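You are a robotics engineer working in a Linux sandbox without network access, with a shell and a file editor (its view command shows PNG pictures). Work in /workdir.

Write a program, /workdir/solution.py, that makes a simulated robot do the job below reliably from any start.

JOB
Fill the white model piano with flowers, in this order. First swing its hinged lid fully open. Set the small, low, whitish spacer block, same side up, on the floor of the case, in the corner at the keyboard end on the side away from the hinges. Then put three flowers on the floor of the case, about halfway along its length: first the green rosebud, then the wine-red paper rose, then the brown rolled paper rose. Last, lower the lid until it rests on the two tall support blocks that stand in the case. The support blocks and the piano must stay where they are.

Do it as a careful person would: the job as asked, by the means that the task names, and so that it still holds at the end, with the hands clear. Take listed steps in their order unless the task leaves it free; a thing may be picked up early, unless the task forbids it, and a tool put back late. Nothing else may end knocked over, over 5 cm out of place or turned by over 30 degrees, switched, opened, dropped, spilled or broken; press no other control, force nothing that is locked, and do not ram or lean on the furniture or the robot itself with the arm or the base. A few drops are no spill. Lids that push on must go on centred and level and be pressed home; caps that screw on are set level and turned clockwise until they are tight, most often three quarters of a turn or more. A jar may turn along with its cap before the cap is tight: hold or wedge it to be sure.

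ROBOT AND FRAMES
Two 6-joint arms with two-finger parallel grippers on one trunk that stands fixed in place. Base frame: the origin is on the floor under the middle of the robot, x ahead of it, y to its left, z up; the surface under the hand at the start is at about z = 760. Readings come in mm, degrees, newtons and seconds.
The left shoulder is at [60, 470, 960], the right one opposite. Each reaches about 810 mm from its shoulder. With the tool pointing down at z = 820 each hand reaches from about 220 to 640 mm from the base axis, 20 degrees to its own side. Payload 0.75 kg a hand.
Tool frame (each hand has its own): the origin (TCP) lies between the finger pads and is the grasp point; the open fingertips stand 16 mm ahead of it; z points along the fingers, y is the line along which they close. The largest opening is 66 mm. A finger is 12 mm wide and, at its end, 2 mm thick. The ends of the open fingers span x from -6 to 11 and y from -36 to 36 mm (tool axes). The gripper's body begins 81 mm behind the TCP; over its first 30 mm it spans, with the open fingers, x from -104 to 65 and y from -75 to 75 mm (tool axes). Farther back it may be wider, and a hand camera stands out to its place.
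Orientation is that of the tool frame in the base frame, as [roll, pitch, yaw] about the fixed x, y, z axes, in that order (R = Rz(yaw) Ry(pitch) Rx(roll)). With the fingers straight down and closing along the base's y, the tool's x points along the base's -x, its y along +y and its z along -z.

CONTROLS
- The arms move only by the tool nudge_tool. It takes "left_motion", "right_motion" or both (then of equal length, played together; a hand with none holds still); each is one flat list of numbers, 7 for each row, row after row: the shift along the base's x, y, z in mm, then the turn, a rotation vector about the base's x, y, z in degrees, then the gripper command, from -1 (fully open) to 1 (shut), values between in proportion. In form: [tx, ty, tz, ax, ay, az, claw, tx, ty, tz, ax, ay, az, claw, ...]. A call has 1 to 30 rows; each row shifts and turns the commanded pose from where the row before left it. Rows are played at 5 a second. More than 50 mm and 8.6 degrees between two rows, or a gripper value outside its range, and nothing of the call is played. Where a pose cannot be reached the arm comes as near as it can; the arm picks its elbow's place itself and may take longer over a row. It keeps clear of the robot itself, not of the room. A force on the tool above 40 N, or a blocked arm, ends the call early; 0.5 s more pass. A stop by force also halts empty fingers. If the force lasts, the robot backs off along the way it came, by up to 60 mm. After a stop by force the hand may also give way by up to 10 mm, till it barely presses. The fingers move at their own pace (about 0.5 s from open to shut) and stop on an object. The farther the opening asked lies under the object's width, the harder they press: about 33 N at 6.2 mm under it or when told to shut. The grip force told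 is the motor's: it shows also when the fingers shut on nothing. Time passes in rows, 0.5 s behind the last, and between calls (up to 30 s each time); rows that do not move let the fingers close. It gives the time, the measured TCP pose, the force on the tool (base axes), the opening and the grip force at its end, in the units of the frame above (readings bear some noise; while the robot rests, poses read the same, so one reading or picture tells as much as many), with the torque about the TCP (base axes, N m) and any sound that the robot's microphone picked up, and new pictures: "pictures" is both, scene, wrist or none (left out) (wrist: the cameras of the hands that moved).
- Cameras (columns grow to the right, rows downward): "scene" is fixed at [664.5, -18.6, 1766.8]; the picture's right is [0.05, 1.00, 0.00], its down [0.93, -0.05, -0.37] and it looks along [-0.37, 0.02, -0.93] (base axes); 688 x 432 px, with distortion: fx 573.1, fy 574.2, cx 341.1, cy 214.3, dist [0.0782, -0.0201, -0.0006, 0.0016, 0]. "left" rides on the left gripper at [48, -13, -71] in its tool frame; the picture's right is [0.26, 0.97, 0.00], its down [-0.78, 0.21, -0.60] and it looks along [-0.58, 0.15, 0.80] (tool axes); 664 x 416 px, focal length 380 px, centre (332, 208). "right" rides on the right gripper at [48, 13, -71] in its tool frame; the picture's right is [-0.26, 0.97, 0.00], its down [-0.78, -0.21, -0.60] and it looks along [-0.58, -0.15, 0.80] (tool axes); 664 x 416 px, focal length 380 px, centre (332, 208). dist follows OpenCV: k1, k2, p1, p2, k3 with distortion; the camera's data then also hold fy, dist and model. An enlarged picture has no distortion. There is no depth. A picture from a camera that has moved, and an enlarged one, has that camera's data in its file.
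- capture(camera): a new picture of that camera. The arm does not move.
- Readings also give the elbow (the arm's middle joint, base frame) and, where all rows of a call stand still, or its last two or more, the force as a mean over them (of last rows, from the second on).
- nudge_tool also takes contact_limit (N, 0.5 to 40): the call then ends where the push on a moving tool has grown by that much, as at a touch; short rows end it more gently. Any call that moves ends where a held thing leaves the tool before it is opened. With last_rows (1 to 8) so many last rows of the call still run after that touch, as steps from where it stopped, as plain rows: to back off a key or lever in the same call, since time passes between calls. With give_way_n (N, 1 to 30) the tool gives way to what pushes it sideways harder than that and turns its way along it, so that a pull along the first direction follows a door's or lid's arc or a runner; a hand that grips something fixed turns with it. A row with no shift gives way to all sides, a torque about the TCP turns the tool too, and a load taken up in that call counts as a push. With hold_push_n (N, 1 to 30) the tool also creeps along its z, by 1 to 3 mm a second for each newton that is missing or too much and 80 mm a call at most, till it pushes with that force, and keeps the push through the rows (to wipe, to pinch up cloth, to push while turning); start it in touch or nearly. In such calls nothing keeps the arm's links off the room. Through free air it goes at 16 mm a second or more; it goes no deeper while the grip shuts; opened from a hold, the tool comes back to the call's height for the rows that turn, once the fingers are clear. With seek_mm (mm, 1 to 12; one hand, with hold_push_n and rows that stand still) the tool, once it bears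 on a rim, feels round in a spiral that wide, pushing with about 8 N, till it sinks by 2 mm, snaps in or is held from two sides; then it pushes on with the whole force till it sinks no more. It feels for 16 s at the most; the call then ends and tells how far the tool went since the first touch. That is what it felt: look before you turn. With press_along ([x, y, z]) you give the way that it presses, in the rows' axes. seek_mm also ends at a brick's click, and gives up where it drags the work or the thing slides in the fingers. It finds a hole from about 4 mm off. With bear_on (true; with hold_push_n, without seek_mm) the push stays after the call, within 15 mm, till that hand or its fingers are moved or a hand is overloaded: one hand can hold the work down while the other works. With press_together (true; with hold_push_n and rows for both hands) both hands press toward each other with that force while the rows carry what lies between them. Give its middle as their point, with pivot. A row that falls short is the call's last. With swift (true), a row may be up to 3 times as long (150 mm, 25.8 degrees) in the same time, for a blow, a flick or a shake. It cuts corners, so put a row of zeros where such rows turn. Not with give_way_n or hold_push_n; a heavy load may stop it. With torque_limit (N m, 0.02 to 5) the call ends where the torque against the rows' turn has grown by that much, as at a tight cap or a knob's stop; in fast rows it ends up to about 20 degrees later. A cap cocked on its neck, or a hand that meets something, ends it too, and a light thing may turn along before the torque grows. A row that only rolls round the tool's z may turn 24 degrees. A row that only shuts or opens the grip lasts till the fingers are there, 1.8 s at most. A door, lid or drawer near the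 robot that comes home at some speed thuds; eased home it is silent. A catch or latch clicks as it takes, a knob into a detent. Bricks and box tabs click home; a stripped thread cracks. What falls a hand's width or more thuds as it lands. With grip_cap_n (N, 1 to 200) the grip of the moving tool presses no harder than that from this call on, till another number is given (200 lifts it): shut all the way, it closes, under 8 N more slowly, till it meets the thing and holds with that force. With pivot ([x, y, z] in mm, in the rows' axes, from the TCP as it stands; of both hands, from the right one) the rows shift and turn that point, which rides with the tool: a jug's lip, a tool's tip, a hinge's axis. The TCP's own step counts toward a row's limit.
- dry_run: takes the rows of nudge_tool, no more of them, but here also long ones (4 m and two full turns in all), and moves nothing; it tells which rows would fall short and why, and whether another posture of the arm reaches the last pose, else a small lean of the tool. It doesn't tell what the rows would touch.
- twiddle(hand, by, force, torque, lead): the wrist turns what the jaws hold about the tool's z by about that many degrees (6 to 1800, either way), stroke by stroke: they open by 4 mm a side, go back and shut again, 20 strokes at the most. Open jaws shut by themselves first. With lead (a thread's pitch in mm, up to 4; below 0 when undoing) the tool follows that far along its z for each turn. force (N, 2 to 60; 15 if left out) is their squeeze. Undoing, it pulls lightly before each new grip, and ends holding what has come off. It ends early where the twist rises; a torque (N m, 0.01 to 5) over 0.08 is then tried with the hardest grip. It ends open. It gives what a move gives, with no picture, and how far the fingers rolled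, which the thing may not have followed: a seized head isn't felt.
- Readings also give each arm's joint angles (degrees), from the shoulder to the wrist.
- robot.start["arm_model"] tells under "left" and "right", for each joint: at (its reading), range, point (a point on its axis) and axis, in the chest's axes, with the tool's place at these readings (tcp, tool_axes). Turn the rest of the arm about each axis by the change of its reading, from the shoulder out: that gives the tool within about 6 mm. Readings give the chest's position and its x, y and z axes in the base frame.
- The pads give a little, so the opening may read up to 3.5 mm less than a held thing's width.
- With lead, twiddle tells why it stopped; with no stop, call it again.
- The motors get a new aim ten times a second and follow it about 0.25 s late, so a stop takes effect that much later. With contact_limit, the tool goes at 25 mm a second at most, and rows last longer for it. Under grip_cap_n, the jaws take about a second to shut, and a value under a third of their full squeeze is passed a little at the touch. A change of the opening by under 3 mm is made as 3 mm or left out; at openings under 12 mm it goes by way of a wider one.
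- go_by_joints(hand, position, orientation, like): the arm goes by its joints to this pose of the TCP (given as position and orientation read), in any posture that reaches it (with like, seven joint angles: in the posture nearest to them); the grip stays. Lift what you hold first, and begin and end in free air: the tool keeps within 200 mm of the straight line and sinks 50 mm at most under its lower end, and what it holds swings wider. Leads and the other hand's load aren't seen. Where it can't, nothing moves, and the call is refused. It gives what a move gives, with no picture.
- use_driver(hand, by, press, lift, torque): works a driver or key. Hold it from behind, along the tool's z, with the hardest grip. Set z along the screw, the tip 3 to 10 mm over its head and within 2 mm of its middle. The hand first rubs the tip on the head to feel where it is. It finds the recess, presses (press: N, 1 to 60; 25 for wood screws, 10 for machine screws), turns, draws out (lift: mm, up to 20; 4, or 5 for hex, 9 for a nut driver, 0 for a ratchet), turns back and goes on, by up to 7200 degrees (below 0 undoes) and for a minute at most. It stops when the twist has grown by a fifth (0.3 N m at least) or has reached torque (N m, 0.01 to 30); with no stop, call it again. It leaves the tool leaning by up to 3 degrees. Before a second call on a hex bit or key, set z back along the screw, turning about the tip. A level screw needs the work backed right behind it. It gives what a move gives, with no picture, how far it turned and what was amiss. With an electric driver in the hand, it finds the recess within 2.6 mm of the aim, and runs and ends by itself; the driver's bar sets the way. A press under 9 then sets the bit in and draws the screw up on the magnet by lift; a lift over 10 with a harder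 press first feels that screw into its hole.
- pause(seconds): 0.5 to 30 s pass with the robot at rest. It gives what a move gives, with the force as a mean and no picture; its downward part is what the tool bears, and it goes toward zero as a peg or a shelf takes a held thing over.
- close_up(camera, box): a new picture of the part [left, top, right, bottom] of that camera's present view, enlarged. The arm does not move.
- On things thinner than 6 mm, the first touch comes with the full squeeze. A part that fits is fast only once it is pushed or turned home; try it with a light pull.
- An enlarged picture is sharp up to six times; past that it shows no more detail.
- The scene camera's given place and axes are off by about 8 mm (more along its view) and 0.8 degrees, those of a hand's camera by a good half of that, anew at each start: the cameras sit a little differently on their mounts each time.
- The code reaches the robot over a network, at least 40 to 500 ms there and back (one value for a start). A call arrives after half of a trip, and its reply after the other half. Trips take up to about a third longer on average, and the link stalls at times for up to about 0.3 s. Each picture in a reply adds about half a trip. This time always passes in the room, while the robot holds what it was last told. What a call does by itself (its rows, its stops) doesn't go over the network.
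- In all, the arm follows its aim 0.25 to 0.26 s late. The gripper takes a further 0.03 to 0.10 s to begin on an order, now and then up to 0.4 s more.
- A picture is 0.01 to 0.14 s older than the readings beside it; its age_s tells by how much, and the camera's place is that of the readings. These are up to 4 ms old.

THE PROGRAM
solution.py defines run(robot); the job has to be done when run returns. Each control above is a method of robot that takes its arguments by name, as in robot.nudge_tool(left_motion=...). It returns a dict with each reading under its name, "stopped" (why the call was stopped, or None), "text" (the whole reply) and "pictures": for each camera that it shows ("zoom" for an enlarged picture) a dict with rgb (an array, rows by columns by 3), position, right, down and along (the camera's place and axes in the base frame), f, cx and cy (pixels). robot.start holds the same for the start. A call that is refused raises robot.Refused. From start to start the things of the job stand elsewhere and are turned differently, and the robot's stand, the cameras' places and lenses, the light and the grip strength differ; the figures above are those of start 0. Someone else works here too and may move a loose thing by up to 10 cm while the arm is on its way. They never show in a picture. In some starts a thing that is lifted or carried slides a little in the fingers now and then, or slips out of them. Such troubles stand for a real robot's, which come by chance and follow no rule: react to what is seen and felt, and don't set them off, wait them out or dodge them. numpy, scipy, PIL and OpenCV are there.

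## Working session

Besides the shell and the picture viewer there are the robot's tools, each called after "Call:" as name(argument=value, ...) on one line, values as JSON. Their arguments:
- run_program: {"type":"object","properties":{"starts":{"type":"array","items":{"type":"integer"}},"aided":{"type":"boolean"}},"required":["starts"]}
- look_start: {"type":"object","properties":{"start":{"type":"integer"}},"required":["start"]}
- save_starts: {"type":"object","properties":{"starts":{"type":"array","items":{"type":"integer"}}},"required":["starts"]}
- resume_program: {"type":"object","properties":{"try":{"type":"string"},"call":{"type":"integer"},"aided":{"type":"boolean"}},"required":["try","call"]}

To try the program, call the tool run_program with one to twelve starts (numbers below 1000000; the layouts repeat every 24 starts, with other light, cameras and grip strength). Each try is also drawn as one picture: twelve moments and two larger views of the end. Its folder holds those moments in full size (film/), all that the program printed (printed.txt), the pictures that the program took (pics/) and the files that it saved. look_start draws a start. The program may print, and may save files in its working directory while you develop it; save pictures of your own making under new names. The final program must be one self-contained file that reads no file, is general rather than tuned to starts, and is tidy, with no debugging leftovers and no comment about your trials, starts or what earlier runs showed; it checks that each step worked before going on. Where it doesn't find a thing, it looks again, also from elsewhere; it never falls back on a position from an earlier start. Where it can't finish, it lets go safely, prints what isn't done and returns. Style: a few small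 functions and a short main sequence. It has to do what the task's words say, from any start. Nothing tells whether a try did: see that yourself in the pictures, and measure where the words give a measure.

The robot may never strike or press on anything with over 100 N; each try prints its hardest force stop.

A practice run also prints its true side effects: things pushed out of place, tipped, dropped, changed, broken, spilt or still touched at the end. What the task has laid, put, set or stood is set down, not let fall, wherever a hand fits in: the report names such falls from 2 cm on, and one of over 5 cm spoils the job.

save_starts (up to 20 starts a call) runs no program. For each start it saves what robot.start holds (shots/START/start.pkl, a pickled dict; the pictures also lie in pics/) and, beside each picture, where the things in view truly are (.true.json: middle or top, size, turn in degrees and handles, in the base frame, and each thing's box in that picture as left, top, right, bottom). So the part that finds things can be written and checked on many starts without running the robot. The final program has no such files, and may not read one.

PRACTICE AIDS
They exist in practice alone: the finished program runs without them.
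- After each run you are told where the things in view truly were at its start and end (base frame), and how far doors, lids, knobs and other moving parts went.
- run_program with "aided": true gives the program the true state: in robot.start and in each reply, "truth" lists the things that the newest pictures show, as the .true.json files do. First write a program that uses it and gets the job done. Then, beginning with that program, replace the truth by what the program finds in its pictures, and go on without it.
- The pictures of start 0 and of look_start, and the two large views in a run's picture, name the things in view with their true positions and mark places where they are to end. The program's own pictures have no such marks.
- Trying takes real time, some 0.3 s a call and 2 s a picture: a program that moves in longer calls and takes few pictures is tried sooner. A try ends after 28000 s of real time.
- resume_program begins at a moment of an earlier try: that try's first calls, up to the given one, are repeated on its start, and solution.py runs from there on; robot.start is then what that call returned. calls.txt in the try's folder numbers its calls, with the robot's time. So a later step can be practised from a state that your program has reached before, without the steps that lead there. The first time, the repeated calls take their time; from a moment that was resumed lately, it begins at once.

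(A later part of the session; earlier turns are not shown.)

```bash
cd /workdir; cat src/40_plan.py src/60_job.py
```

```text
# ---------------------------------------------------------------- planning

# A way to hold a thing at a foot: the hand's yaw, lean and opening, its pose and the room round it.
Hold = namedtuple("Hold", "foot yaw lean opening pose room")


def best(options):
    """Of (merit, option) pairs, the option with the most merit; None if there is none."""
    return max(options, key=lambda pair: pair[0], default=(0, None))[1]


def raised(pose, height):
    return pose[0] + height * UP, pose[1]


def drawn_back(pose, distance):
    return pose[0] - distance * pose[1][:, 2], pose[1]


def holding(kind, foot, yaw, lean):
    """The hand's pose when it holds a thing that stands at this foot."""
    axes, middle = hand_axes(yaw, lean), kind.size[2] / 2
    tips = 3.5 + 0.22 * middle + 3 * abs(np.sin(np.radians(lean)))
    return foot + middle * UP + axes[:, 2] * (middle - tips) / -axes[2, 2], axes


def room_beside(points, foot):
    around = points[(points[:, 2] > foot[2]) & (points[:, 2] < foot[2] + RIM)]
    return np.linalg.norm((around - foot)[:, :2], axis=1).min()


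def goal_feet(kind):
    steps = sorted(4 * square_grid(1).reshape(-1, 2), key=np.linalg.norm)
    return at_height(np.add(kind.goal, steps), FLOOR)


def best_grasp(arm, points, thing, lean, straddle):
    """The best way to take a thing with this lean, the fingers wider than it by straddle; or None."""
    (length, width, _), options = thing.kind.size, []
    for twist in range(0, 360, 90 if thing.kind is SPACER else 15):
        pose = holding(thing.kind, thing.foot, thing.yaw + twist, lean)
        if arm.reaches(pose, drawn_back(pose, HOVER), raised(pose, 20)):
            joints = arm.solve(*pose)
            opening = width + (length - width) * np.sin(np.radians(twist)) ** 2 + straddle
            sides = thing.foot + np.outer((-35, 35), pose[1][:, 1])
            bare = thing.foot[2] > 0 or arm.scene.top.holds(sides).all()
            room = min(arm.clearance(points, joints, opening), 2 * AMPLE if bare else AMPLE / 2)
            options.append((room - 0.5 * opening * (room > 3) + 40 * (room > 3) - 0.5 * abs(joints[5]),
                            Hold(thing.foot, thing.yaw + twist, lean, opening, pose, room)))
    return best(options)


def best_release(arm, points, kind, feet, lean, opening):
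    """The roomiest way to set a thing down at one of these feet, the first if it can; or None."""
    merit, choice = -np.inf, None
    for foot in feet:
        beside = min(room_beside(points, foot) - kind.size[0] / 2 + 2, AMPLE)
        detour = 0.15 * np.linalg.norm(foot - feet[0])
        square = kind is SPACER and foot[2] == FLOOR
        for yaw in (0, 5, -5) if square else sorted(range(-180, 180, 15), key=abs):
            pose = holding(kind, foot, yaw, lean)
            if beside - detour > merit and arm.reaches(pose, raised(pose, HOVER)):
                room = min(beside, arm.clearance(points, arm.solve(*pose), opening))
                if room - detour > merit:
                    merit, choice = room - detour, Hold(foot, yaw, lean, opening, pose, room)
    return choice


def plan_grasp(arm, points, thing, feet):
    """The grasp from which the arm can best set the thing down upright at one of the feet; or None."""
    for straddle, least in ((20, 3), (10, -1)):
        options = []
        for lean in range(-35, 50, 5):
            grasp = best_grasp(arm, points, thing, lean, straddle)
            if grasp and grasp.room > least:
                release = best_release(arm, points, thing.kind, feet[:5], lean, grasp.opening - straddle + 7)
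                if release and release.room > -2:
                    merit = np.log(grasp.room + 2) + 1.5 * np.log(release.room + 3) - (lean / 45) ** 2
                    options.append((merit, grasp))
        if options:
            return best(options)
    return None


def plan_route(arm, points, goal):
    """A path to the goal's joint angles on which the hand and its load stay clear."""
    def room(joints):
        load = np.linalg.norm(points - arm.pose(joints)[0], axis=1).min() - 20 if arm.load else np.inf
        return min(arm.clearance(points, joints, max(arm.opening, arm.width)), load)

    def clear(joints, margin):
        place = arm.pose(joints)[0]
        needed = min(margin, *(gap - 3 + 0.1 * np.linalg.norm(place - end) for end, gap in ends))
        return room(joints) > needed and place[2] > min(30, *(end[2] - 5 for end, _ in ends))

    def detours(joints):
        place, axes = arm.pose(joints)
        homeward = at_height(arm.shoulder - place, 0) / np.linalg.norm(arm.shoulder - place)
        stops = [arm.solve(at_height(place, z) + back * homeward, axes)
                 for z in (65, 115, 165, 215, 290) if z > place[2] - 25 for back in (0, z / 2)]
        return [joints] + [stop for stop in stops if stop is not None]

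    def length(stops):
        return (np.abs(np.diff(stops, axis=0)) * (6, 6, 4, 2, 2, 1)).sum()

    ends = [(arm.pose(joints)[0], room(joints)) for joints in (arm.joints, goal)]
    routes = sorted(((arm.joints, a, b, goal) for a in detours(arm.joints) for b in detours(goal)), key=length)
    for margin, extra in ((22, ()), (12, ()), (12, (arm.rest,))):
        for route in routes:
            stops = (*route[:2], *extra, *route[2:])
            path = [q for a, b in zip(stops, stops[1:]) if a is not b for q in swing(a, b)]
            if all(clear(q, margin) for q in path):
                return path
    raise Trouble(f"the {arm.side} arm has no clear way")


def round_lid(top_tilt, angle, gap=0.0, out=0.0):
    """The pose in which the open fingers have the lid's edge between them: one fingertip
    lies by gap under the lid, and out draws the hand off along the lid."""
    tilt = np.interp(angle, (LID_SHUT, LID_OPEN), (LID_TILT, top_tilt))
    slant = np.radians(90 - tilt - angle)
    radius = LID_WIDTH - 13 + LID_JAWS * min(0, np.sin(slant))
    under = gap + 13 * max(0, np.tan(slant - 0.11))
    middle = (radius + out - LID_JAWS / 2 * np.sin(slant), -64, LID_JAWS / 2 * np.cos(slant) - under)
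    return HINGE + lid_axes(angle) @ middle, hand_axes(-90, 0, -tilt)


def lid_poses(arm):
    """round_lid with the least tilt at which the arm reaches the open lid."""
    for tilt in range(LID_TILT, 64, 2):
        poses = partial(round_lid, tilt)
        if arm.reaches(poses(LID_OPEN), poses(LID_OPEN, 6, 25), drawn_back(poses(LID_OPEN, 6, 25), 25)):
            return poses
    raise Trouble("the lid is out of reach")


def way_round(start, end):
    """Stops that keep a load over the table, not over the piano, for as long as can be."""
    if start[2] > FLOOR:
        return []
    if end[2] > FLOOR:
        return [np.array([110, 0 if end[0] < 20 else end[1], end[2] + HOVER])]
    return [np.array([x, -150, end[2] + 20]) for x in (-135, -50, 35, 115) if start[0] - 30 < x < end[0] - 30]


# ---------------------------------------------------------------- the job

# What a hand holds: its kind, the hand's lean, and how far off the planned grasp it closed.
Load = namedtuple("Load", "kind lean offset")


class Job:
    """The robot with what it knows of the piano, the lid and the things."""

    def __init__(self, robot):
        self.robot, self.scene = robot, None
        self.main, self.helper = self.arms = Arm(robot, "right"), Arm(robot, "left")
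        self.lid, self.things, self.views = LID_SHUT, {}, []

    # ------------------------------------------------------------ moving

    def obstacles(self, but=()):
        stand = np.mgrid[190:191, -400:400:12, 835:891:18].reshape(3, -1).T
        return np.vstack([piano_points(self.lid), self.scene.base_place + stand @ self.scene.base_axes.T,
                          *[thing_points(thing) for thing in self.things.values() if thing.kind not in but]])

    def travel(self, arm, pose):
        goal = arm.solve(*pose)
        if goal is None:
            raise Trouble(f"the {arm.side} arm cannot reach its goal")
        self.views = []
        arm.follow(plan_route(arm, self.obstacles([arm.load.kind] if arm.load else ()), goal))

    def park(self, but=None):
        for arm in self.arms:
            if arm is not but and np.abs(arm.joints - arm.rest).max() > 0.1:
                self.travel(arm, arm.pose(arm.rest))

    def viewpoint(self, arm, spot, distance, twist=0):
        """A free pose from which the hand's camera shows the spot, or None."""
        yaw, points = np.degrees(np.arctan2(*(arm.shoulder - spot)[1::-1])) + twist, self.obstacles()
        for lean in (0, 15, 30, 45):
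            pose = drawn_back((spot, hand_axes(yaw, lean)), distance)
            if arm.reaches(pose) and arm.clearance(points, arm.solve(*pose), WIDEST) > 25:
                return pose
        return None

    def use(self, arm):
        """Make way for this arm. The first time, look at the table from several poses,
        to learn the arm's errors and its camera's place."""
        self.park(but=arm)
        if arm.calibrated:
            return
        views, spot = [arm.first_view()], np.array((165, 30, 0) if arm is self.main else (-200, -100, 0))
        arm.learn(views[0], arm.first_joints)
        for distance, twist in ((200, 0), (160, -45), (130, 40), (230, 70), (220, -70), (110, 0)):
            pose = self.viewpoint(arm, spot, distance, twist)
            if pose:
                self.travel(arm, pose)
                views.append(arm.look())
            if len(arm.sightings) >= 3 and arm.find_mount(views):
                arm.calibrated = True
                return
        raise Trouble(f"the {arm.side} hand does not find its own pose")

    # ------------------------------------------------------------ looking

    def survey(self):
        for arm in self.arms:
            arm.follow(swing(arm.joints, arm.rest))
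        self.scene = Scene(self.robot)
        for arm in self.arms:
            arm.enter(self.scene)
        self.scene.level([arm.first_view() for arm in self.arms])
        self.helper, self.main = sorted(self.arms, key=lambda arm: arm.shoulder[0])
        self.views = list(self.scene.tiles)
        for kind in KINDS:
            self.look_for(kind, self.spots())

    def spots(self):
        """Feet so close together that a look round each covers the table and the open case."""
        table = at_height(np.mgrid[-390:271:60, -210:211:60].reshape(2, -1).T, 0)
        case = at_height(np.mgrid[-45:76:60, -60:121:60].reshape(2, -1).T, FLOOR)
        return [*table[self.scene.top.holds(table * 0.85)], *(case if self.lid > 60 else ())]

    def match(self, view, kind, foot):
        """What is most like the thing near this foot: (likeness, Thing)."""
        def visible(points):
            over_ground = foot[2] > 0 or self.scene.top.holds(view.locate(view.project(points), 0))
            return in_sight(view, points, self.lid) & over_ground

        return (find_block if kind is SPACER else find_flower)(view, kind, foot, 32, visible)

    def scene_view(self, foot):
        """A close-up, taken since the arms last moved, with as much round the foot as the camera sees."""
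        around = foot + at_height(45 * square_grid(1), 0)
        around = around[self.scene.whole.shows(around)]
        for view in self.views:
            if view.shows(around).all():
                return view
        self.views.append(self.scene.look_at(foot))
        return self.views[-1]

    def look_for(self, kind, feet, least=0.4):
        """Look for a thing round these feet with the scene camera, and note where it is."""
        likeness, thing = max((self.match(self.scene_view(foot), kind, foot) for foot in feet),
                              key=lambda pair: pair[0])
        if likeness > least:
            self.things[kind] = thing
        return likeness > least

    def look_by_hand(self, kind):
        """Look for a thing with the hands' cameras, first where the scene camera cannot see."""
        last = self.things[kind].foot if kind in self.things else np.zeros(3)

        def effort(spot):
            hidden = 1 - in_sight(self.scene.whole, spot + at_height(20 * square_grid(1), 0), self.lid).mean()
            return np.linalg.norm(spot - last) - 200 * (0.2 < hidden)

        looked = []
        for spot in sorted(self.spots(), key=effort):
            arm = self.main if spot[0] > -60 or spot[2] else self.helper
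            if all(np.linalg.norm(spot - other) > 70 for other in looked) and len(looked) < 12:
                pose = self.viewpoint(arm, spot, 130) or self.viewpoint(arm, spot, 200)
                if pose:
                    self.use(arm)
                    arm.opening = WIDEST
                    self.travel(arm, pose)
                    looked.append(spot)
                    view = arm.look()
                    likeness, thing = max((self.match(view, kind, foot) for foot in self.spots()
                                           if np.linalg.norm(foot - spot) < 140), key=lambda pair: pair[0])
                    if likeness > 0.5:
                        self.things[kind] = thing
                        return True
        return False

    def find(self, kind):
        """Look where the things are now; for this one everywhere, if it is not where it was."""
        self.park()
        there = [thing.kind for thing in list(self.things.values()) if self.look_for(thing.kind, [thing.foot])]
        if not (kind in there or self.look_for(kind, self.spots()) or self.look_by_hand(kind)):
            raise Trouble(f"the {kind.name} was not found")
        return self.things[kind]

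    # ------------------------------------------------------------ carrying

    def close_in(self, arm, kind, feet):
        """Bring the open hand before the thing and look at it from there. Returns the grasp."""
        for _ in range(3):
            thing = self.things[kind]
            grasp = plan_grasp(arm, self.obstacles([kind]), thing, feet)
            if not grasp:
                raise Trouble(f"the {arm.side} hand has no room to take the {kind.name}")
            arm.opening = grasp.opening
            self.travel(arm, drawn_back(grasp.pose, HOVER))
            view = arm.look()
            likeness, seen = self.match(view, kind, thing.foot)
            if likeness < 0.35:
                break
            shift = seen.foot - thing.foot
            twist = (seen.yaw - thing.yaw + 45) % 90 - 45 if kind is SPACER else 0
            if np.linalg.norm(shift) < 8 and abs(twist) < 8:
                ray = (thing.foot - view.place) / np.linalg.norm(thing.foot - view.place)
                foot = thing.foot + at_height(shift - ray * (shift @ ray), 0)
                return grasp._replace(pose=holding(kind, foot, grasp.yaw + twist, grasp.lean))
            self.things[kind] = seen
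        raise Trouble(f"the {kind.name} is not where it was")

    def take(self, arm, kind, feet):
        grasp = self.close_in(arm, kind, feet)
        arm.settle(drawn_back(grasp.pose, 28), 3)
        arm.slide(drawn_back(grasp.pose, 2), step=6)
        arm.settle(grasp.pose, 2.2)
        arm.grip(0, kind.squeeze)
        offset = (arm.pose()[0] - grasp.pose[0]) @ grasp.pose[1] * (1, 0, 1)
        arm.load = Load(kind, grasp.lean, offset)
        check_load(arm)
        arm.slide(raised(grasp.pose, HOVER if grasp.foot[2] else 20), step=7)
        check_load(arm)

    def set_down(self, arm, feet):
        kind, lean, offset = arm.load
        points = self.obstacles([kind])
        release = best_release(arm, points, kind, feet, lean, arm.width + kind.parting)
        if not release or release.room < -4:
            raise Trouble(f"there is no room to set the {kind.name} down")
        axes = release.pose[1]
        pose = release.pose[0] + axes @ offset, axes
        for place in way_round(arm.pose()[0], pose[0]):
            if arm.reaches((place, axes)) and arm.clearance(points, arm.solve(place, axes), arm.width) > AMPLE:
                self.travel(arm, (place, axes))
                arm.look()
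                check_load(arm)
        self.travel(arm, raised(pose, HOVER if release.foot[2] else 25))
        arm.settle(raised(pose, 30 if release.foot[2] else 15), 3)
        arm.slide(raised(pose, 6), step=6)
        arm.settle(raised(pose, 5), 2.5)
        arm.slide(pose, step=3)
        check_load(arm)
        arm.grip(arm.width + kind.parting)
        arm.load, self.things[kind] = None, Thing(kind, release.foot, release.yaw)
        arm.slide(raised(pose, HOVER), step=7)

    def bare_feet(self, near, but):
        """Free places on the table, the nearest first."""
        feet, points = at_height(np.mgrid[-300:260:10, -200:150:5].reshape(2, -1).T, 0), self.obstacles([but])
        feet = feet[(self.scene.top.bare_round(feet) > 24) & ~inside(CASE, feet)]
        for foot in sorted(feet, key=lambda foot: np.linalg.norm(foot - near)):
            apart = [np.linalg.norm(thing.foot - foot) for thing in self.things.values() if thing.kind is not but]
            if room_beside(points, foot) > 29 and min(apart, default=99) > 55:
                yield foot

    def at_hand(self, thing):
        """Whether the scene camera will show the thing, and the main hand have room for it."""
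        points = np.vstack([self.obstacles(KINDS[:KINDS.index(thing.kind) + 1]), piano_points(LID_OPEN)])
        grasps = [best_grasp(self.main, points, thing, lean, 20) for lean in (25, -25)]
        return (any(grasp and grasp.room > 1.5 * AMPLE for grasp in grasps)
                and in_sight(self.scene.whole, thing.foot + at_height(12 * square_grid(1), 8), LID_SHUT).all())

    def bring_near(self, kind):
        """Have the helping hand set a thing down on the table where the main hand reaches it."""
        arm, thing = self.helper, self.things[kind]
        self.use(arm)
        points = self.obstacles([kind])
        feet = (foot for foot in self.bare_feet(thing.foot, kind)
                if foot[0] > 0 and np.linalg.norm(foot - arm.shoulder) < 730 and self.at_hand(thing._replace(foot=foot)))
        for foot in islice(feet, 0, 60, 3):
            if plan_grasp(arm, points, thing, [foot]):
                self.take(arm, kind, [foot])
                self.set_down(arm, [foot])
                return
        raise Trouble(f"no hand reaches the {kind.name}")

    def gather(self):
        """While the lid is still down and out of the way, fetch what lies behind the piano."""
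        for kind in KINDS:
            if self.find(kind).foot[0] < -10:
                self.bring_near(kind)

    def put(self, kind):
        thing, feet = self.find(kind), goal_feet(kind)
        if not plan_grasp(self.main, self.obstacles([kind]), thing, feet):
            if in_place(thing):
                return
            self.bring_near(kind)
            self.find(kind)
        self.use(self.main)
        self.take(self.main, kind, feet)
        self.set_down(self.main, feet)
        if not in_place(self.find(kind)):
            raise Trouble(f"the {kind.name} is not in its place")

    # ------------------------------------------------------------ the lid

    def swing_lid(self, goal):
        arm = self.main
        self.use(arm)
        poses, expected = lid_poses(arm), self.lid
        arm.grip(LID_JAWS)
        self.travel(arm, drawn_back(poses(expected, 6, 25), 25))
        arm.slide(poses(expected, 6, 25))
        self.see_lid(arm.look(), expected, 5)
        arm.settle(poses(expected, 6, 25), 2.5)
        arm.slide(poses(expected, 6), step=7)
        self.guide_lid(expected, goal)

    def guide_lid(self, start, goal):
        """With the lid between the fingers, ease it to the goal, leave it there and check it."""
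        arm, poses = self.main, lid_poses(self.main)
        end = min(goal, LID_OPEN - 1)
        pause = start + 0.75 * (end - start)
        arm.slide(*[poses(angle) for angle in np.linspace(start, pause, 28)])
        arm.look()
        arm.slide(*[poses(angle) for angle in np.linspace(pause, end, 14)[1:]])
        arm.slide(poses(goal, 6), poses(goal, 6, 25), step=5)
        view = arm.look()
        arm.slide(drawn_back(poses(goal, 6, 25), 25))
        self.see_lid(view, goal, 2.5)

    def see_lid(self, view, expected, within):
        angle = lid_angle_in(view, expected)
        self.lid = expected if abs(angle - expected) <= within else float(np.clip(angle, LID_SHUT, LID_OPEN))
        if self.lid != expected:
            raise Trouble(f"the lid stands at {angle:.0f} degrees, not at {expected:.0f}")

    # ------------------------------------------------------------ troubles

    def free_hands(self):
        """After a trouble: lower the lid or set down what is held, and lift the open hands away."""
        for arm in self.arms if self.scene else ():
            place, axes = arm.pose()
            if arm.load and holds(arm):
                self.set_down(arm, list(islice(self.bare_feet(at_height(place, 0), arm.load.kind), 0, 200, 20)))
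            elif arm.opening == LID_JAWS and np.linalg.norm((place - HINGE)[::2]) < LID_WIDTH - 10:
                poses = lid_poses(arm)
                self.guide_lid(best((-np.linalg.norm(poses(angle)[0] - place), angle)
                                    for angle in np.arange(LID_SHUT, LID_OPEN)), LID_SHUT)
            elif place[2] < 150:
                if arm.load:
                    level = FLOOR if inside(CASE, place) else 0
                    self.things[arm.load.kind] = Thing(arm.load.kind, at_height(place, level), 0)
                    arm.grip(arm.width + 12)
                arm.load = None
                arm.slide(drawn_back((place, axes), 30))

    def attempt(self, step, tries=6):
        """Do a step, and again after each trouble. Returns whether it worked."""
        for action in [step] + [self.free_hands, step] * (tries - 1):
            try:
                action()
                if action is step:
                    return True
            except (Trouble, self.robot.Refused) as trouble:
                print("Trouble:", trouble)
        return False


def holds(arm):
    length, width, height = arm.load.kind.size
    return 0.5 * width < arm.width < length + 4


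def check_load(arm):
    if not holds(arm):
        raise Trouble(f"the {arm.load.kind.name} is not in the {arm.side} hand")


def run(robot):
    job = Job(robot)
    steps = [("find the piano", job.survey),
             ("bring the things within reach", job.gather),
             ("open the lid", partial(job.swing_lid, LID_OPEN)),
             *[(f"set the {kind.name} in the case", partial(job.put, kind)) for kind in KINDS],
             ("lower the lid", partial(job.swing_lid, LID_SHUT))]
    while steps and job.attempt(steps[0][1]):
        steps.pop(0)
    if steps:
        job.attempt(job.free_hands, 2)
        print("Not done:", "; ".join(name for name, _ in steps))
    if job.scene:
        job.attempt(job.park, 2)
```

```bash
cd /workdir; cat dev/mock.py dev/m2.sh dev/trace.py dev/logger.py dev/build.py dev/lay.py dev/dv.py dev/v1.py dev/mont.py dev/p1.py
```

```text
"""kinematic mock: tests the planning on all layouts (no pictures)"""
import sol,sys,traceback
from dv import *
from lay import layout,NAMES
from types import SimpleNamespace as NS
class Rob:
    class Refused(Exception): pass
def go(s,seed=None,verbose=False,fixed=None):
    st,o,R,T=layout(s);rob=Rob();rob.start=st;out=[];rows=[0]
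    W={k:Thing(k,at_height(T[n][0],0),T[n][1]+(90 if k is RED else 0)) for k,n in zip(KINDS,NAMES)}
    edge=(np.array([488,-78,760.])-o)@R+[237,-177,0]
    if seed is not None:
        rng=np.random.default_rng(seed);k=KINDS[rng.integers(4)]
        while 1:
            a=rng.uniform(0,7);f=W[k].foot+rng.uniform(30,100)*np.array([np.cos(a),np.sin(a),0])
            if f[0]<edge[0]-15 and f[1]>edge[1]+12 and not inside(CASE,f) and room_beside(piano_points(12),f)>25 and all(np.linalg.norm(f-t.foot)>40 for t in W.values() if t.kind is not k): break
        W[k]=Thing(k,f,rng.uniform(0,360));out.append(f'MOVED {k.name[:5]} {f[:2].round()}')
    if fixed: W.update(fixed)
    whole=View(st['pictures']['scene']);whole.place,whole.axes=(whole.place-o)@R,whole.axes@R
    top=NS(holds=lambda p:(p[...,0]<edge[0])&(p[...,1]>edge[1]),bare_round=lambda p:np.minimum(edge[0]-p[...,0],p[...,1]-edge[1]))
    sol.Scene=lambda r:NS(base_place=-o@R,base_axes=R.T,level=lambda v:0,tiles=[],top=top,whole=whole,look_at=lambda *a:whole)
    def follow(a,path): a.joints=path[-1];rows[0]+=len(path)+7;a.width=a.opening or a.width
    def grip(a,op,f=0):
        a.opening=a.width=op;p=a.pose()[0]
        if op==0:
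            k=min(W,key=lambda k:np.linalg.norm(W[k].foot-p));a.width={SPACER:23,BUD:21,RED:21,ROLLED:23}[k];a.held=k
            if k is SPACER and abs(a.pose()[1][:,1]@about_z(np.radians(W[k].yaw))[:,0])>.7: a.width=27.5
        elif getattr(a,'held',0): W[a.held]=Thing(a.held,at_height(p,FLOOR*(p[2]>50)),np.degrees(np.arctan2(*a.pose()[1][1::-1,0])));a.held=None
    Arm.follow,Arm.grip=follow,grip
    Arm.look=lambda a:(a.sightings.append(0),NS(place=a.camera(a.joints,a.errors)[0]))[1];Arm.learn=lambda a,*x:a.sightings.append(0);Arm.find_mount=lambda *a:True
    Job.match=lambda j,v,k,f:(1.,W[k]) if np.abs(W[k].foot-f).max()<40 else (0.,None)
    sol.lid_angle_in=lambda v,e:e
    sol.print=lambda *a:out.append('!!'+' '.join(map(str,a)))
    def pg(*a):
        r=plan_grasp(*a)
        if sys._getframe(1).f_code.co_name=='close_in' and r: out.append(f'{a[2].kind.name[0]}{r.lean:3d} {r.room:2.0f}')
        return r
    def br(*a):
        r=best_release(*a)
        if sys._getframe(1).f_code.co_name=='set_down' and r: out.append(f'>{r.room:2.0f}'+('' if r.foot[2] else str(r.foot[:2].astype(int)))+' |')
        return r
    sol.plan_grasp,sol.best_release=pg,br
    t=time.time()
    try: sol.run(rob)
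    except Exception: out.append(traceback.format_exc()[-600:])
    if verbose or any(x.startswith('!!') or 'Error' in x for x in out): print(s,seed,*dict.fromkeys(out) if not verbose else out,rows[0]//5,'s cpu',round(time.time()-t),flush=True)
if __name__=='__main__':
    for s in eval(sys.argv[1]): go(s%24,s if s>23 else None,s<24 or len(sys.argv)>2)
cd /workdir; python3 dev/build.py dev/trace.py; cd dev; export OMP_NUM_THREADS=1 OPENBLAS_NUM_THREADS=1
python3 mock.py "list($1)[::2]" $2 >/tmp/a1 2>&1 & python3 mock.py "list($1)[1::2]" $2 >/tmp/a2 2>&1; wait
if grep -q Error /tmp/a1 /tmp/a2; then grep -h -m1 -B7 Error /tmp/a1 /tmp/a2 | cut -c1-200 | head -9; else cat /tmp/a1 /tmp/a2 | sort -n | cut -c1-330 | head -40; fi

# ---- dev trace
print=lambda *a:(_b.print(*a),say('PRINT',*a))
_N={SPACER:'low spacer block',BUD:'green rosebud',RED:'wine-red paper rose',ROLLED:'rolled paper rose'}
def _true(kind):
    for l in _LOG[::-1]:
        for t in l[2].get('truth') or []:
            if t['name']==_N[kind]:
                p=[t for t in _LOG[0][2]['truth'] if t['name']=='model piano'][0]
                return f"TRUE {(np.array(t['centre'])-[*p['centre'][:2],760])@about_z(np.radians(p['yaw']))} tilt {t['tilt']}"
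    return ''
def _show(o):
    if isinstance(o,Kind): return o.name[:6]
    if isinstance(o,Thing): return f'{o.foot} {o.yaw:.0f} {_true(o.kind)}'
    if isinstance(o,Hold): return f'{o.foot} yaw {o.yaw:.0f} lean {o.lean} open {o.opening:.0f} room {o.room:.1f}'
    if isinstance(o,Arm): return o.side
    if isinstance(o,(float,np.floating)): return f'{o:.2f}'
    if isinstance(o,(bool,np.bool_,int)) or o is None: return str(o)
    if type(o) is tuple: return ' '.join(map(_show,o))
    return ''
def _trace(f,when=lambda:True):
    def g(*a,**k):
        t=_time.process_time();r=f(*a,**k)
        if when(): say(f.__name__,_show(a),'->',_show(r),f'({_time.process_time()-t:.0f}s)')
        return r
    return g
import sys as _sys
_from=lambda *n:(lambda:_sys._getframe(2).f_code.co_name in n)
for _n in('find','look_by_hand','free_hands','survey','bring_near'): setattr(Job,_n,_trace(getattr(Job,_n)))
Job.match=_trace(Job.match,_from('close_in'));Arm.find_mount=_trace(Arm.find_mount)
plan_grasp=_trace(plan_grasp,_from('close_in'));best_release=_trace(best_release,_from('set_down'));lid_angle_in=_trace(lid_angle_in)

# ---- dev logger
import pickle as _pickle, traceback as _tb, builtins as _b, time as _time
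np.set_printoptions(suppress=True,linewidth=200,precision=1)
_OUT=open('out.txt','w');_LOG=[];_NOTES=[]
def say(*a): _b.print(f'[{len(_LOG)-1}]',*a,file=_OUT,flush=True)
def keep(tag,obj): _NOTES.append((len(_LOG)-1,tag,dict(obj.__dict__) if isinstance(obj,View) else obj))
class _Rec:
    def __init__(s,r): s._r=r;s.start=r.start;s.Refused=r.Refused;_LOG.append(('start',{},r.start))
    def __getattr__(s,n):
        def f(**k):
            r=getattr(s._r,n)(**k);_LOG.append((n,k,r))
            x=[l for l in r['text'].split('\n') if not l.startswith(('left_','right_','chest','time','left joints','right joints')) and 'times; it has' not in l and l.strip()]
            if x and n!='capture': say('TEXT',x)
            return r
        return f
_learn=Arm.learn
def _l(s,view,j):
    p=s.pose(j)[0];c=view.place.copy();ok=_learn(s,view,j)
    say('  look',s.side,ok,'cam surprise',view.place-c,'tip',s.pose(j)[0],'moved',s.pose(j)[0]-p,'res',s.camera(j,s.errors)[0]-view.place);keep('wrist',view);return ok
Arm.learn=_l
_look_at=Scene.look_at
def _la(s,*a,**k):
    v=_look_at(s,*a,**k);keep('zoom',v);return v
Scene.look_at=_la
_follow=Arm.follow
def _f(s,path,*a,**k):
    try: _follow(s,path,*a,**k)
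    finally: say('  move',s.side,len(path),'to',s.pose(path[-1])[0],'err',s.pose()[0]-s.pose(path[-1])[0],'q',np.degrees(s.joints).round(),'F',_LOG[-1][2].get(s.side+'_ft_force'),'w',s.width)
Arm.follow=_f
def _wrap(fn):
    def run(robot):
        t=_time.time()
        try: fn(_Rec(robot))
        except Exception: say(_tb.format_exc());raise
        finally: say('real',round(_time.time()-t),'cpu',round(_time.process_time()));_pickle.dump((_LOG,_NOTES),open('log.pkl','wb'))
    return run
import sys,glob
s=''.join(open(f).read() for f in sorted(glob.glob('/workdir/src/*.py')))
if len(sys.argv)>1: s+=open('/workdir/dev/logger.py').read()+''.join(open(f).read() for f in sys.argv[1:])+'\nrun=_wrap(run)\n'
else: s=s.rstrip()+'\n'
open('/workdir/solution.py','w').write(s);compile(s,'solution.py','exec')
open('/workdir/dev/sol.py','w').write(''.join(open(f).read() for f in sorted(glob.glob('/workdir/src/*.py'))))
import json,pickle,numpy as np
def rz(a): a=np.radians(a);return np.array([[np.cos(a),-np.sin(a),0],[np.sin(a),np.cos(a),0],[0,0,1]])
NAMES=['low spacer block','green rosebud','wine-red paper rose','rolled paper rose']
def frame(things):
    p=[t for t in things if t['name']=='model piano'][0]
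    return np.array(p['centre'][:2]+[760.]),rz(p['yaw']),p['yaw']
def layout(s):
    T={}
    for c in('left','right','scene'):
        for t in json.load(open(f'/workdir/shots/{s}/pics/000_{c}.true.json'))['things']: T[t['name']]=t
    o,R,yaw=frame(T.values())
    st=pickle.load(open(f'/workdir/shots/{s}/start.pkl','rb'))
    return st,o,R,{n:((np.array(T[n]['centre'])-o)@R,(T[n]['yaw']-yaw+180)%360-180) for n in NAMES if n in T}
if __name__=='__main__':
  for s in range(24):
    st,o,R,T=layout(s)
    sh=[(np.add(st['chest position'],st['arm_model'][k]['point'][1])-o)@R for k in('right','left')]
    print(s,'cam',((st['pictures']['scene']['position']-o)@R).round().astype(int).tolist(),*[x[:2].round().astype(int).tolist() for x in sh],'|',*[T[n][0][:2].round().astype(int).tolist()+[int(T[n][1])] if n in T else None for n in NAMES])
import sys,pickle,json,time,glob
from sol import *
from mont import mont
np.set_printoptions(suppress=True,linewidth=200,precision=1)
def mkview(d):
    v=View.__new__(View);v.__dict__.update(d);return v
def load(d):
    L,N=pickle.load(open(d+'/log.pkl','rb'))
    return L,[(i,t,mkview(o) if isinstance(o,dict) and 'lens' in o else o) for i,t,o in N]
def grid(im,x0,y0,px,step=20):
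    im=im.copy()
    for x in range(int(np.ceil(x0/step))*step,int(x0+im.shape[1]*px),step):
        k=int((x-x0)/px);im[::5,k]=(0,255,255);cv2.putText(im,str(x),(k+1,10),0,.35,(255,255,0))
    for y in range(int(np.ceil(y0/step))*step,int(y0+im.shape[0]*px),step):
        k=int((y-y0)/px);im[k,::5]=(0,255,255);cv2.putText(im,str(y),(1,k-1),0,.35,(255,255,0))
    return im
from dv import *
L,N=load(glob.glob('../runs/'+sys.argv[1]+'*')[0])
V={i:v for i,t,v in N if t in('wrist','zoom')}
ims=[]
for i in map(int,sys.argv[4:]):
    im=V[i].rgb.copy();cv2.putText(im,str(i),(5,25),0,.9,(255,255,0),2);ims.append(im)
mont(ims,'../view/a.png',int(sys.argv[2]),float(sys.argv[3]))
import sys
from PIL import Image,ImageDraw
def mont(files,out,cols=2,scale=1.0):
    ims=[Image.open(f).convert('RGB') if isinstance(f,str) else Image.fromarray(f) for f in files]
    w=int(max(i.width for i in ims)*scale);h=int(max(i.height for i in ims)*scale)
    M=Image.new('RGB',(w*cols,h*((len(ims)+cols-1)//cols)))
    for i,im in enumerate(ims):
        im=im.resize((int(im.width*scale),int(im.height*scale)),Image.LANCZOS)
        if isinstance(files[i],str): ImageDraw.Draw(im).text((3,3),files[i].split('/')[-1],fill=(255,255,0))
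        M.paste(im,(w*(i%cols),h*(i//cols)))
    M.save(out)
if __name__=='__main__':
    mont(sys.argv[4:],sys.argv[1],int(sys.argv[2]),float(sys.argv[3]))
from dv import *
from lay import layout,NAMES
from types import SimpleNamespace as NS
def arms(s):
    st,o,R,T=layout(s)
    rob=NS(start=st);sc=NS(base_place=-o@R,base_axes=R.T)
    A=[Arm(rob,k) for k in('right','left')]
    for a in A:a.enter(sc)
    th={k:Thing(k,at_height(T[n][0],0),T[n][1]+(90 if k is RED else 0)) for k,n in zip((SPACER,BUD,RED,ROLLED),NAMES)}
    plat=sc.base_place+np.array([(190,y,z) for y in range(-400,400,10) for z in(840,865,890)])@sc.base_axes.T
    return A,th,plat
def yl(pose):
    a=pose[1]@np.diag([1.,-1,-1]);return np.round(Rotation.from_matrix(a).as_euler('ZYX',degrees=True)[:2]).astype(int).tolist()
if __name__=='__main__':
  for s in range(24):
    A,th,plat=arms(s);out=[]
    for lid in(12,96):
        P=np.vstack([piano_points(lid),plat])
        G=[g for g in grasps(A[1],P,th[ROLLED])]
        g=max(G,key=lambda g:min(g[0],12)-.1*abs(g[1])) if G else None
        out.append(g and (round(g[0]),yl(g[3]),np.degrees(A[1].solve(*g[3])).round().astype(int).tolist()))
    print(s,th[ROLLED].foot[:2].round(),*out,len(list(grasps(A[0],P,th[ROLLED]))))
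  print(len(P))
```

```bash
cd /workdir; python3 dev/build.py dev/trace.py
```

```text
(no output)
```

Call:
run_program(starts=[1,2], aided=true)

```text
start 1: the program ran to its end; ended at 477 s after 188 calls; force stops 0; side effects: none; picture: runs/014_start1/film.png
truly, at the start (base frame, mm): piano lid middle [534.0, -104.0, 873.0], turned to 11.9 degrees (shut 12.0, open 96.0); low spacer block middle [432.0, -233.0, 768.0], turned 16.0 degrees; piano case front corner top [450.0, -103.0, 835.0], turned -135.0 degrees; green rosebud middle [351.0, -114.0, 773.0], turned -149.0 degrees; piano case top [549.0, -92.0, 835.0], turned -135.0 degrees; wine-red paper rose middle [394.0, -192.0, 774.0], turned -26.0 degrees; rolled paper rose middle [556.0, 18.0, 768.0], turned -3.0 degrees; tall support block middle [480.0, -73.0, 853.0], turned -135.0 degrees; tall support block middle [566.0, -159.0, 853.0], turned -135.0 degrees; model piano middle [523.0, -113.0, 808.0], turned -135.0 degrees
truly, at the end (base frame, mm): piano lid middle [534.0, -104.0, 873.0], turned to 11.9 degrees (shut 12.0, open 96.0); low spacer block middle [457.0, -101.0, 843.0], turned 135.0 degrees; piano case front corner top [450.0, -103.0, 835.0], turned -135.0 degrees; green rosebud middle [539.0, -75.0, 848.0], turned -51.0 degrees; piano case top [549.0, -92.0, 835.0], turned -135.0 degrees; wine-red paper rose middle [564.0, -104.0, 849.0], turned -8.0 degrees; rolled paper rose middle [518.0, -107.0, 843.0], turned 154.0 degrees; sanding block middle [566.0, -396.0, 775.0], turned -45.0 degrees; piece of cream muslin middle [484.0, -757.0, 860.0], its own corners [[508.0, -635.0, 861.0], [364.0, -769.0, 861.0], [457.0, -873.0, 861.0], [601.0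, -738.0, 861.0]], 100% lying open; tall support block middle [566.0, -159.0, 853.0], turned -135.0 degrees
truly, parts that move: piano lid turns from 12 (shut) to 96 (open) degrees: 11.9 at the start, 11.9 to 96 on the way, 11.9 at the end
Trouble: the right arm has no clear way

start 2: the program ran to its end; ended at 380 s after 166 calls; force stops 0; side effects: none; picture: runs/014_start2/film.png
truly, at the start (base frame, mm): piano lid middle [534.0, -33.0, 873.0], turned to 11.9 degrees (shut 12.0, open 96.0); low spacer block middle [458.0, -163.0, 768.0], turned 74.0 degrees; green rosebud middle [346.0, -49.0, 773.0], turned -7.0 degrees; piano case top [549.0, -22.0, 835.0], turned -135.0 degrees; wine-red paper rose middle [396.0, -106.0, 774.0], turned -152.0 degrees; rolled paper rose middle [576.0, 148.0, 768.0], turned -128.0 degrees; tall support block middle [480.0, -3.0, 853.0], turned -135.0 degrees; tall support block middle [566.0, -88.0, 853.0], turned -135.0 degrees; model piano middle [523.0, -42.0, 808.0], turned -135.0 degrees
truly, at the end (base frame, mm): piano lid middle [534.0, -33.0, 873.0], turned to 11.9 degrees (shut 12.0, open 96.0); low spacer block middle [457.0, -31.0, 843.0], turned 51.0 degrees; piano case front corner top [450.0, -32.0, 835.0], turned -135.0 degrees; green rosebud middle [537.0, 0.0, 848.0], turned 101.0 degrees; piano case top [549.0, -21.0, 835.0], turned -135.0 degrees; wine-red paper rose middle [556.0, -36.0, 849.0], turned 107.0 degrees; rolled paper rose middle [516.0, -38.0, 843.0], turned -16.0 degrees; piece of cream muslin middle [484.0, -686.0, 860.0], its own corners [[508.0, -564.0, 861.0], [364.0, -699.0, 861.0], [457.0, -802.0, 861.0], [601.0, -668.0, 861.0]], 100% lying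 open; sanding block middle [566.0, -325.0, 775.0], turned -45.0 degrees
truly, parts that move: piano lid turns from 12 (shut) to 96 (open) degrees: 11.9 at the start, 11.9 to 96 on the way, 11.9 at the end
```

```bash
cd /workdir; grep -v '  move\|  look' runs/014_start1/out.txt | cut -c1-170; tail -1 runs/014_start2/out.txt
```

```text
[28] survey  -> None (16s)
[28] find  spacer -> [147.6  19.8   0. ] 152 TRUE [149.2  20.5   8. ] tilt 0 (0s)
[28] find  green  -> [ 120.1 -120.2    0. ] 66 TRUE [ 122.3 -120.9   13. ] tilt 0 (0s)
[28] find  wine-r -> [146.1 -36.7   0. ] 28 TRUE [147.1 -35.4  14. ] tilt 0 (0s)
[28] find  rolled -> [-117.5  -69.4    0. ] 82 TRUE [-116.   -69.3    8. ] tilt 0 (0s)
[32] find_mount left  -> True (0s)
[32] plan_grasp left  [-117.5  -69.4    0. ] 82 TRUE [-116.   -69.3    8. ] tilt 0  -> [-117.5  -69.4    0. ] yaw 247 lean 45 open 44 room 3.9 (0s)
[34] match   rolled  -> 0.89 [-116.4  -67.4    0. ] 76 TRUE [-116.   -69.3    8. ] tilt 0 (0s)
[39] best_release left  rolled  45 32.00 -> [  10. -150.    0.] yaw -45 lean 45 open 32 room 9.0 (0s)
[50] bring_near  rolled -> None (6s)
[55] find_mount right  -> True (0s)
[59] lid_angle_in  12.00 -> 12.00 (0s)
[68] lid_angle_in  96.00 -> 97.25 (0s)
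[71] find  spacer -> [147.6  19.8   0. ] 152 TRUE [149.2  20.5   8. ] tilt 0 (0s)
[71] plan_grasp right  [147.6  19.8   0. ] 152 TRUE [149.2  20.5   8. ] tilt 0  -> [147.6  19.8   0. ] yaw 242 lean 0 open 48 room 18.0 (0s)
[73] match   spacer  -> 1.27 [147.3  19.4   0. ] 150 TRUE [149.2  20.5   8. ] tilt 0 (0s)
[78] best_release right  spacer  0 34.90 -> [ 37. -55.  75.] yaw 0 lean 0 open 35 room 2.7 (0s)
[91] find  spacer -> [ 38. -55.  75.] 90 TRUE [ 38.2 -55.2  83. ] tilt 0 (0s)
[91] find  green  -> [ 120.  -120.3    0. ] 67 TRUE [ 122.3 -120.9   13. ] tilt 0 (0s)
[91] plan_grasp right  [ 120.  -120.3    0. ] 67 TRUE [ 122.3 -120.9   13. ] tilt 0  -> [ 120.  -120.3    0. ] yaw 112 lean -25 open 46 room 17.7 (1s)
[93] match   green   -> 0.97 [ 121.7 -120.7    0. ] 45 TRUE [ 122.3 -120.9   13. ] tilt 0 (0s)
[97] best_release right  green   -25 33.80 -> [-39. -18.  75.] yaw -150 lean -25 open 34 room 6.1 (0s)
[112] find  green  -> [-38.4 -15.9  75. ] -20 TRUE [-38.2 -15.6  88. ] tilt 0 (0s)
[112] find  wine-r -> [145.9 -36.5   0. ] 26 TRUE [147.1 -35.4  14. ] tilt 0 (0s)
[112] plan_grasp right  [145.9 -36.5   0. ] 26 TRUE [147.1 -35.4  14. ] tilt 0  -> [145.9 -36.5   0. ] yaw 26 lean 30 open 49 room 18.0 (1s)
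[114] match   wine-r  -> 0.90 [149.6 -36.1   0. ] 14 TRUE [147.1 -35.4  14. ] tilt 0 (0s)
[119] best_release right  wine-r  30 36.10 -> [-35.  22.  75.] yaw 45 lean 30 open 36 room 6.9 (0s)
[130] find  wine-r -> [-34.3  20.9  75. ] 43 TRUE [-35.4  22.6  89. ] tilt 0 (0s)
[130] find  rolled -> [  11.7 -149.2    0. ] -20 TRUE [  13.4 -149.2    8. ] tilt 0 (0s)
[130] plan_grasp right  [  11.7 -149.2    0. ] -20 TRUE [  13.4 -149.2    8. ] tilt 0  -> [  11.7 -149.2    0. ] yaw 100 lean -25 open 44 room 18.0 (1s)
[133] match   rolled  -> 1.00 [  11.  -148.5    0. ] -31 TRUE [  13.4 -149.2    8. ] tilt 0 (0s)
[137] best_release right  rolled  -25 32.50 -> [ -4. -12.  75.] yaw -150 lean -25 open 32 room 6.6 (0s)
[137] PRINT Trouble: the right arm has no clear way
[137] best_release right  rolled  -25 32.50 -> [  10. -150.    0.] yaw 105 lean -25 open 32 room 9.0 (0s)
[148] free_hands  -> None (0s)
[152] find  rolled -> [   7.8 -151.4    0. ] -10 TRUE [   9.2 -150.6    8. ] tilt 0 (0s)
[152] plan_grasp right  [   7.8 -151.4    0. ] -10 TRUE [   9.2 -150.6    8. ] tilt 0  -> [   7.8 -151.4    0. ] yaw 110 lean -30 open 44 room 18.0 (1s)
[155] match   rolled  -> 1.00 [   7.3 -150.8    0. ] -15 TRUE [   9.2 -150.6    8. ] tilt 0 (0s)
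[163] best_release right  rolled  -30 32.60 -> [-4. -8. 75.] yaw -165 lean -30 open 33 room 6.8 (0s)
[175] find  rolled -> [-0.8 -8.5 75. ] 83 TRUE [-0.7 -7.8 83. ] tilt 0 (0s)
[179] lid_angle_in  96.00 -> 97.25 (0s)
[184] TEXT ['heard: thud']
[187] lid_angle_in  12.00 -> 12.00 (0s)
[188] real 511 cpu 48
[166] real 427 cpu 52
```

View /workdir/runs/014_start1/film.png

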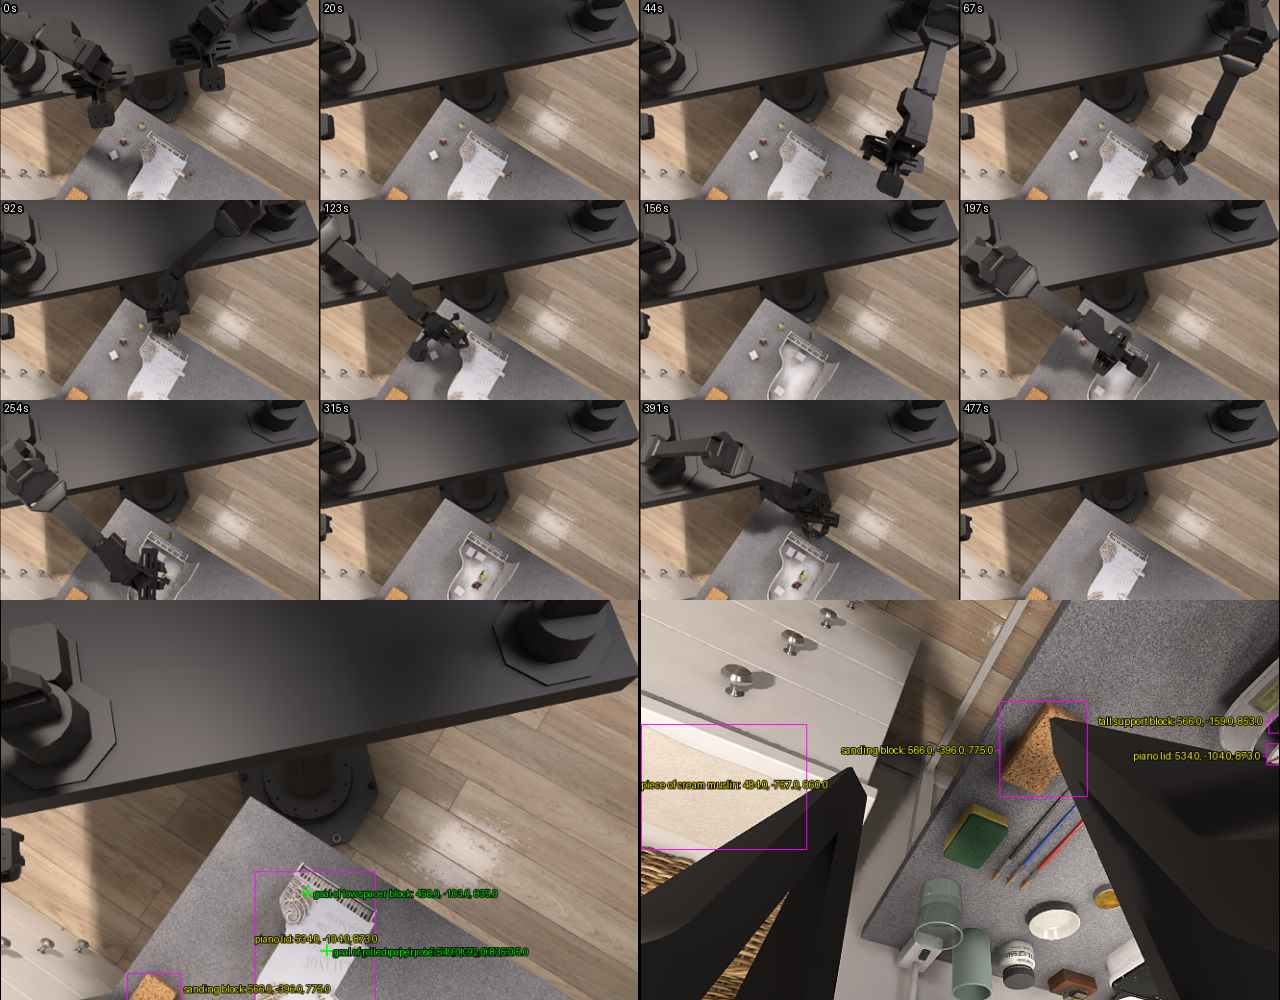

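```bash
cd /workdir; grep -v '  move\|  look' runs/014_start2/out.txt | cut -c1-150 | grep -v 'plan_grasp\|^\[2[0-9]\]'; sed -n '/^\[17[6-9]\]/,$p' runs/014_start1/out.txt | cut -c1-200; cat runs/014_start1/calls.txt | tail -14 | cut -c1-150
```

```text
[32] find_mount left  -> True (0s)
[34] match   rolled  -> 1.00 [-170.8  -97.2    0. ] -53 TRUE [-171.8  -96.9    8. ] tilt 0 (0s)
[43] best_release left  rolled  -15 31.90 -> [  50. -155.    0.] yaw 105 lean -15 open 32 room 9.0 (0s)
[53] bring_near  rolled -> None (7s)
[59] find_mount right  -> True (0s)
[63] lid_angle_in  12.00 -> 12.00 (0s)
[74] lid_angle_in  96.00 -> 96.25 (0s)
[77] find  spacer -> [128.4  38.3   0. ] 28 TRUE [131.5  39.6   8. ] tilt 0 (0s)
[79] match   spacer  -> 1.19 [128.6  39.1   0. ] 27 TRUE [131.5  39.6   8. ] tilt 0 (0s)
[85] best_release right  spacer  10 29.90 -> [ 37. -55.  75.] yaw 5 lean 10 open 30 room 3.5 (0s)
[95] find  spacer -> [ 37.9 -54.4  75. ] 6 TRUE [ 39.6 -53.7  83. ] tilt 0 (0s)
[95] find  green  -> [ 127.8 -119.     0. ] 26 TRUE [ 130.1 -120.2   13. ] tilt 0 (0s)
[97] match   green   -> 0.98 [ 128.  -120.2    0. ] -0 TRUE [ 130.1 -120.2   13. ] tilt 0 (0s)
[101] best_release right  green   -35 34.90 -> [-43. -18.  75.] yaw -150 lean -35 open 35 room 6.7 (0s)
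[114] find  green  -> [-40.  -20.1  75. ] -19 TRUE [-39.6 -19.8  88. ] tilt 0 (0s)
[114] find  wine-r -> [130.9 -44.2   0. ] 78 TRUE [135.1 -44.5  14. ] tilt 0 (0s)
[116] match   wine-r  -> 0.78 [134.2 -41.2   0. ] 69 TRUE [135.1 -44.5  14. ] tilt 0 (0s)
[121] best_release right  wine-r  30 33.20 -> [-27.  18.  75.] yaw -15 lean 30 open 33 room 3.4 (0s)
[136] find  wine-r -> [-27.8  20.2  75. ] -18 TRUE [-27.6  19.1  89. ] tilt 0 (0s)
[136] find  rolled -> [  48.6 -154.3    0. ] 33 TRUE [  50.9 -155.6    8. ] tilt 0 (0s)
[138] match   rolled  -> 0.98 [  48.7 -152.5    0. ] -60 TRUE [  50.9 -155.6    8. ] tilt 0 (0s)
[143] best_release right  rolled  30 32.10 -> [-4. -8. 75.] yaw 0 lean 30 open 32 room 1.9 (0s)
[153] find  rolled -> [-0.6 -7.6 75. ] -78 TRUE [ 2.1 -7.8 83. ] tilt 0 (0s)
[157] lid_angle_in  96.00 -> 96.25 (0s)
[163] TEXT ['heard: thud']
[165] lid_angle_in  12.00 -> 12.00 (0s)
[166] real 427 cpu 52
[177]   move right 16 to [-89.5 -64.  260. ] err [-2.  1. -0.] q [43. 38. 48.  2. 54. 86.] F [15.1, 14.3, 6.9] w 51.7
[178]   move right 3 to [-105.5  -64.   240.8] err [ 1.  -0.9  2.1] q [43. 41. 45.  2. 53. 86.] F [0.6, 1.1, 0.9] w 51.7
[179]   look right False cam surprise [0. 0. 0.] tip [-104.6  -64.9  242.9] moved [0. 0. 0.] res [0. 0. 0.]
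[179] lid_angle_in  96.00 -> 97.25 (0s)
[180]   move right 4 to [-102.9  -64.   216. ] err [-0.3 -0.9 -8.7] q [43. 41. 51.  2. 48. 86.] F [7.2, 5.7, -0.9] w 51.7
[182]   move right 28 to [ 20.  -64.  186.9] err [-0.6 -2.7 -5. ] q [43. 18. 95.  4. 29. 84.] F [1.8, 1.6, -3.5] w 51.7
[183]   look right False cam surprise [0. 0. 0.] tip [ 19.4 -66.7 182. ] moved [0. 0. 0.] res [0. 0. 0.]
[184] TEXT ['heard: thud']
[184]   move right 13 to [ 39.6 -64.  133.6] err [ 2.2 -1.7  0.8] q [ 43.  18. 105.   6.  19.  81.] F [-3.4, -0.3, -3.6] w 51.7
[185]   move right 8 to [ 65.3 -64.  132.9] err [-0.3 -1.9  1.5] q [ 43.  14. 111.   6.  16.  83.] F [-2.4, -0.3, -2.4] w 51.7
[186]   look right True cam surprise [ 0.6 -0.3 -0. ] tip [ 64.8 -65.9 134.2] moved [ 0.   0.  -0.3] res [-0.3  0.2 -0. ]
[187]   move right 3 to [ 80.7 -64.  152.6] err [-0.4 -1.4  0.4] q [ 43.  10. 112.   6.  19.  83.] F [-0.1, 1.1, -1.0] w 51.7
[187] lid_angle_in  12.00 -> 12.00 (0s)
[188]   move right 13 to [346.6 117.5 338.5] err [-0.9  0.1  3.3] q [  5. -10.  89.   0. 100.   6.] F [0.9, 1.3, 2.3] w 51.7
[188] real 511 cpu 48
175 436.5 s close_up
176 438.5 s nudge_tool
177 443.4 s nudge_tool
178 445.8 s nudge_tool
179 446.9 s nudge_tool
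180 450.5 s nudge_tool
181 457.4 s nudge_tool
182 458.7 s nudge_tool
183 459.8 s nudge_tool
184 464.7 s nudge_tool
185 468.0 s nudge_tool
186 469.1 s nudge_tool
187 472.4 s nudge_tool
188 476.8 s nudge_tool
```

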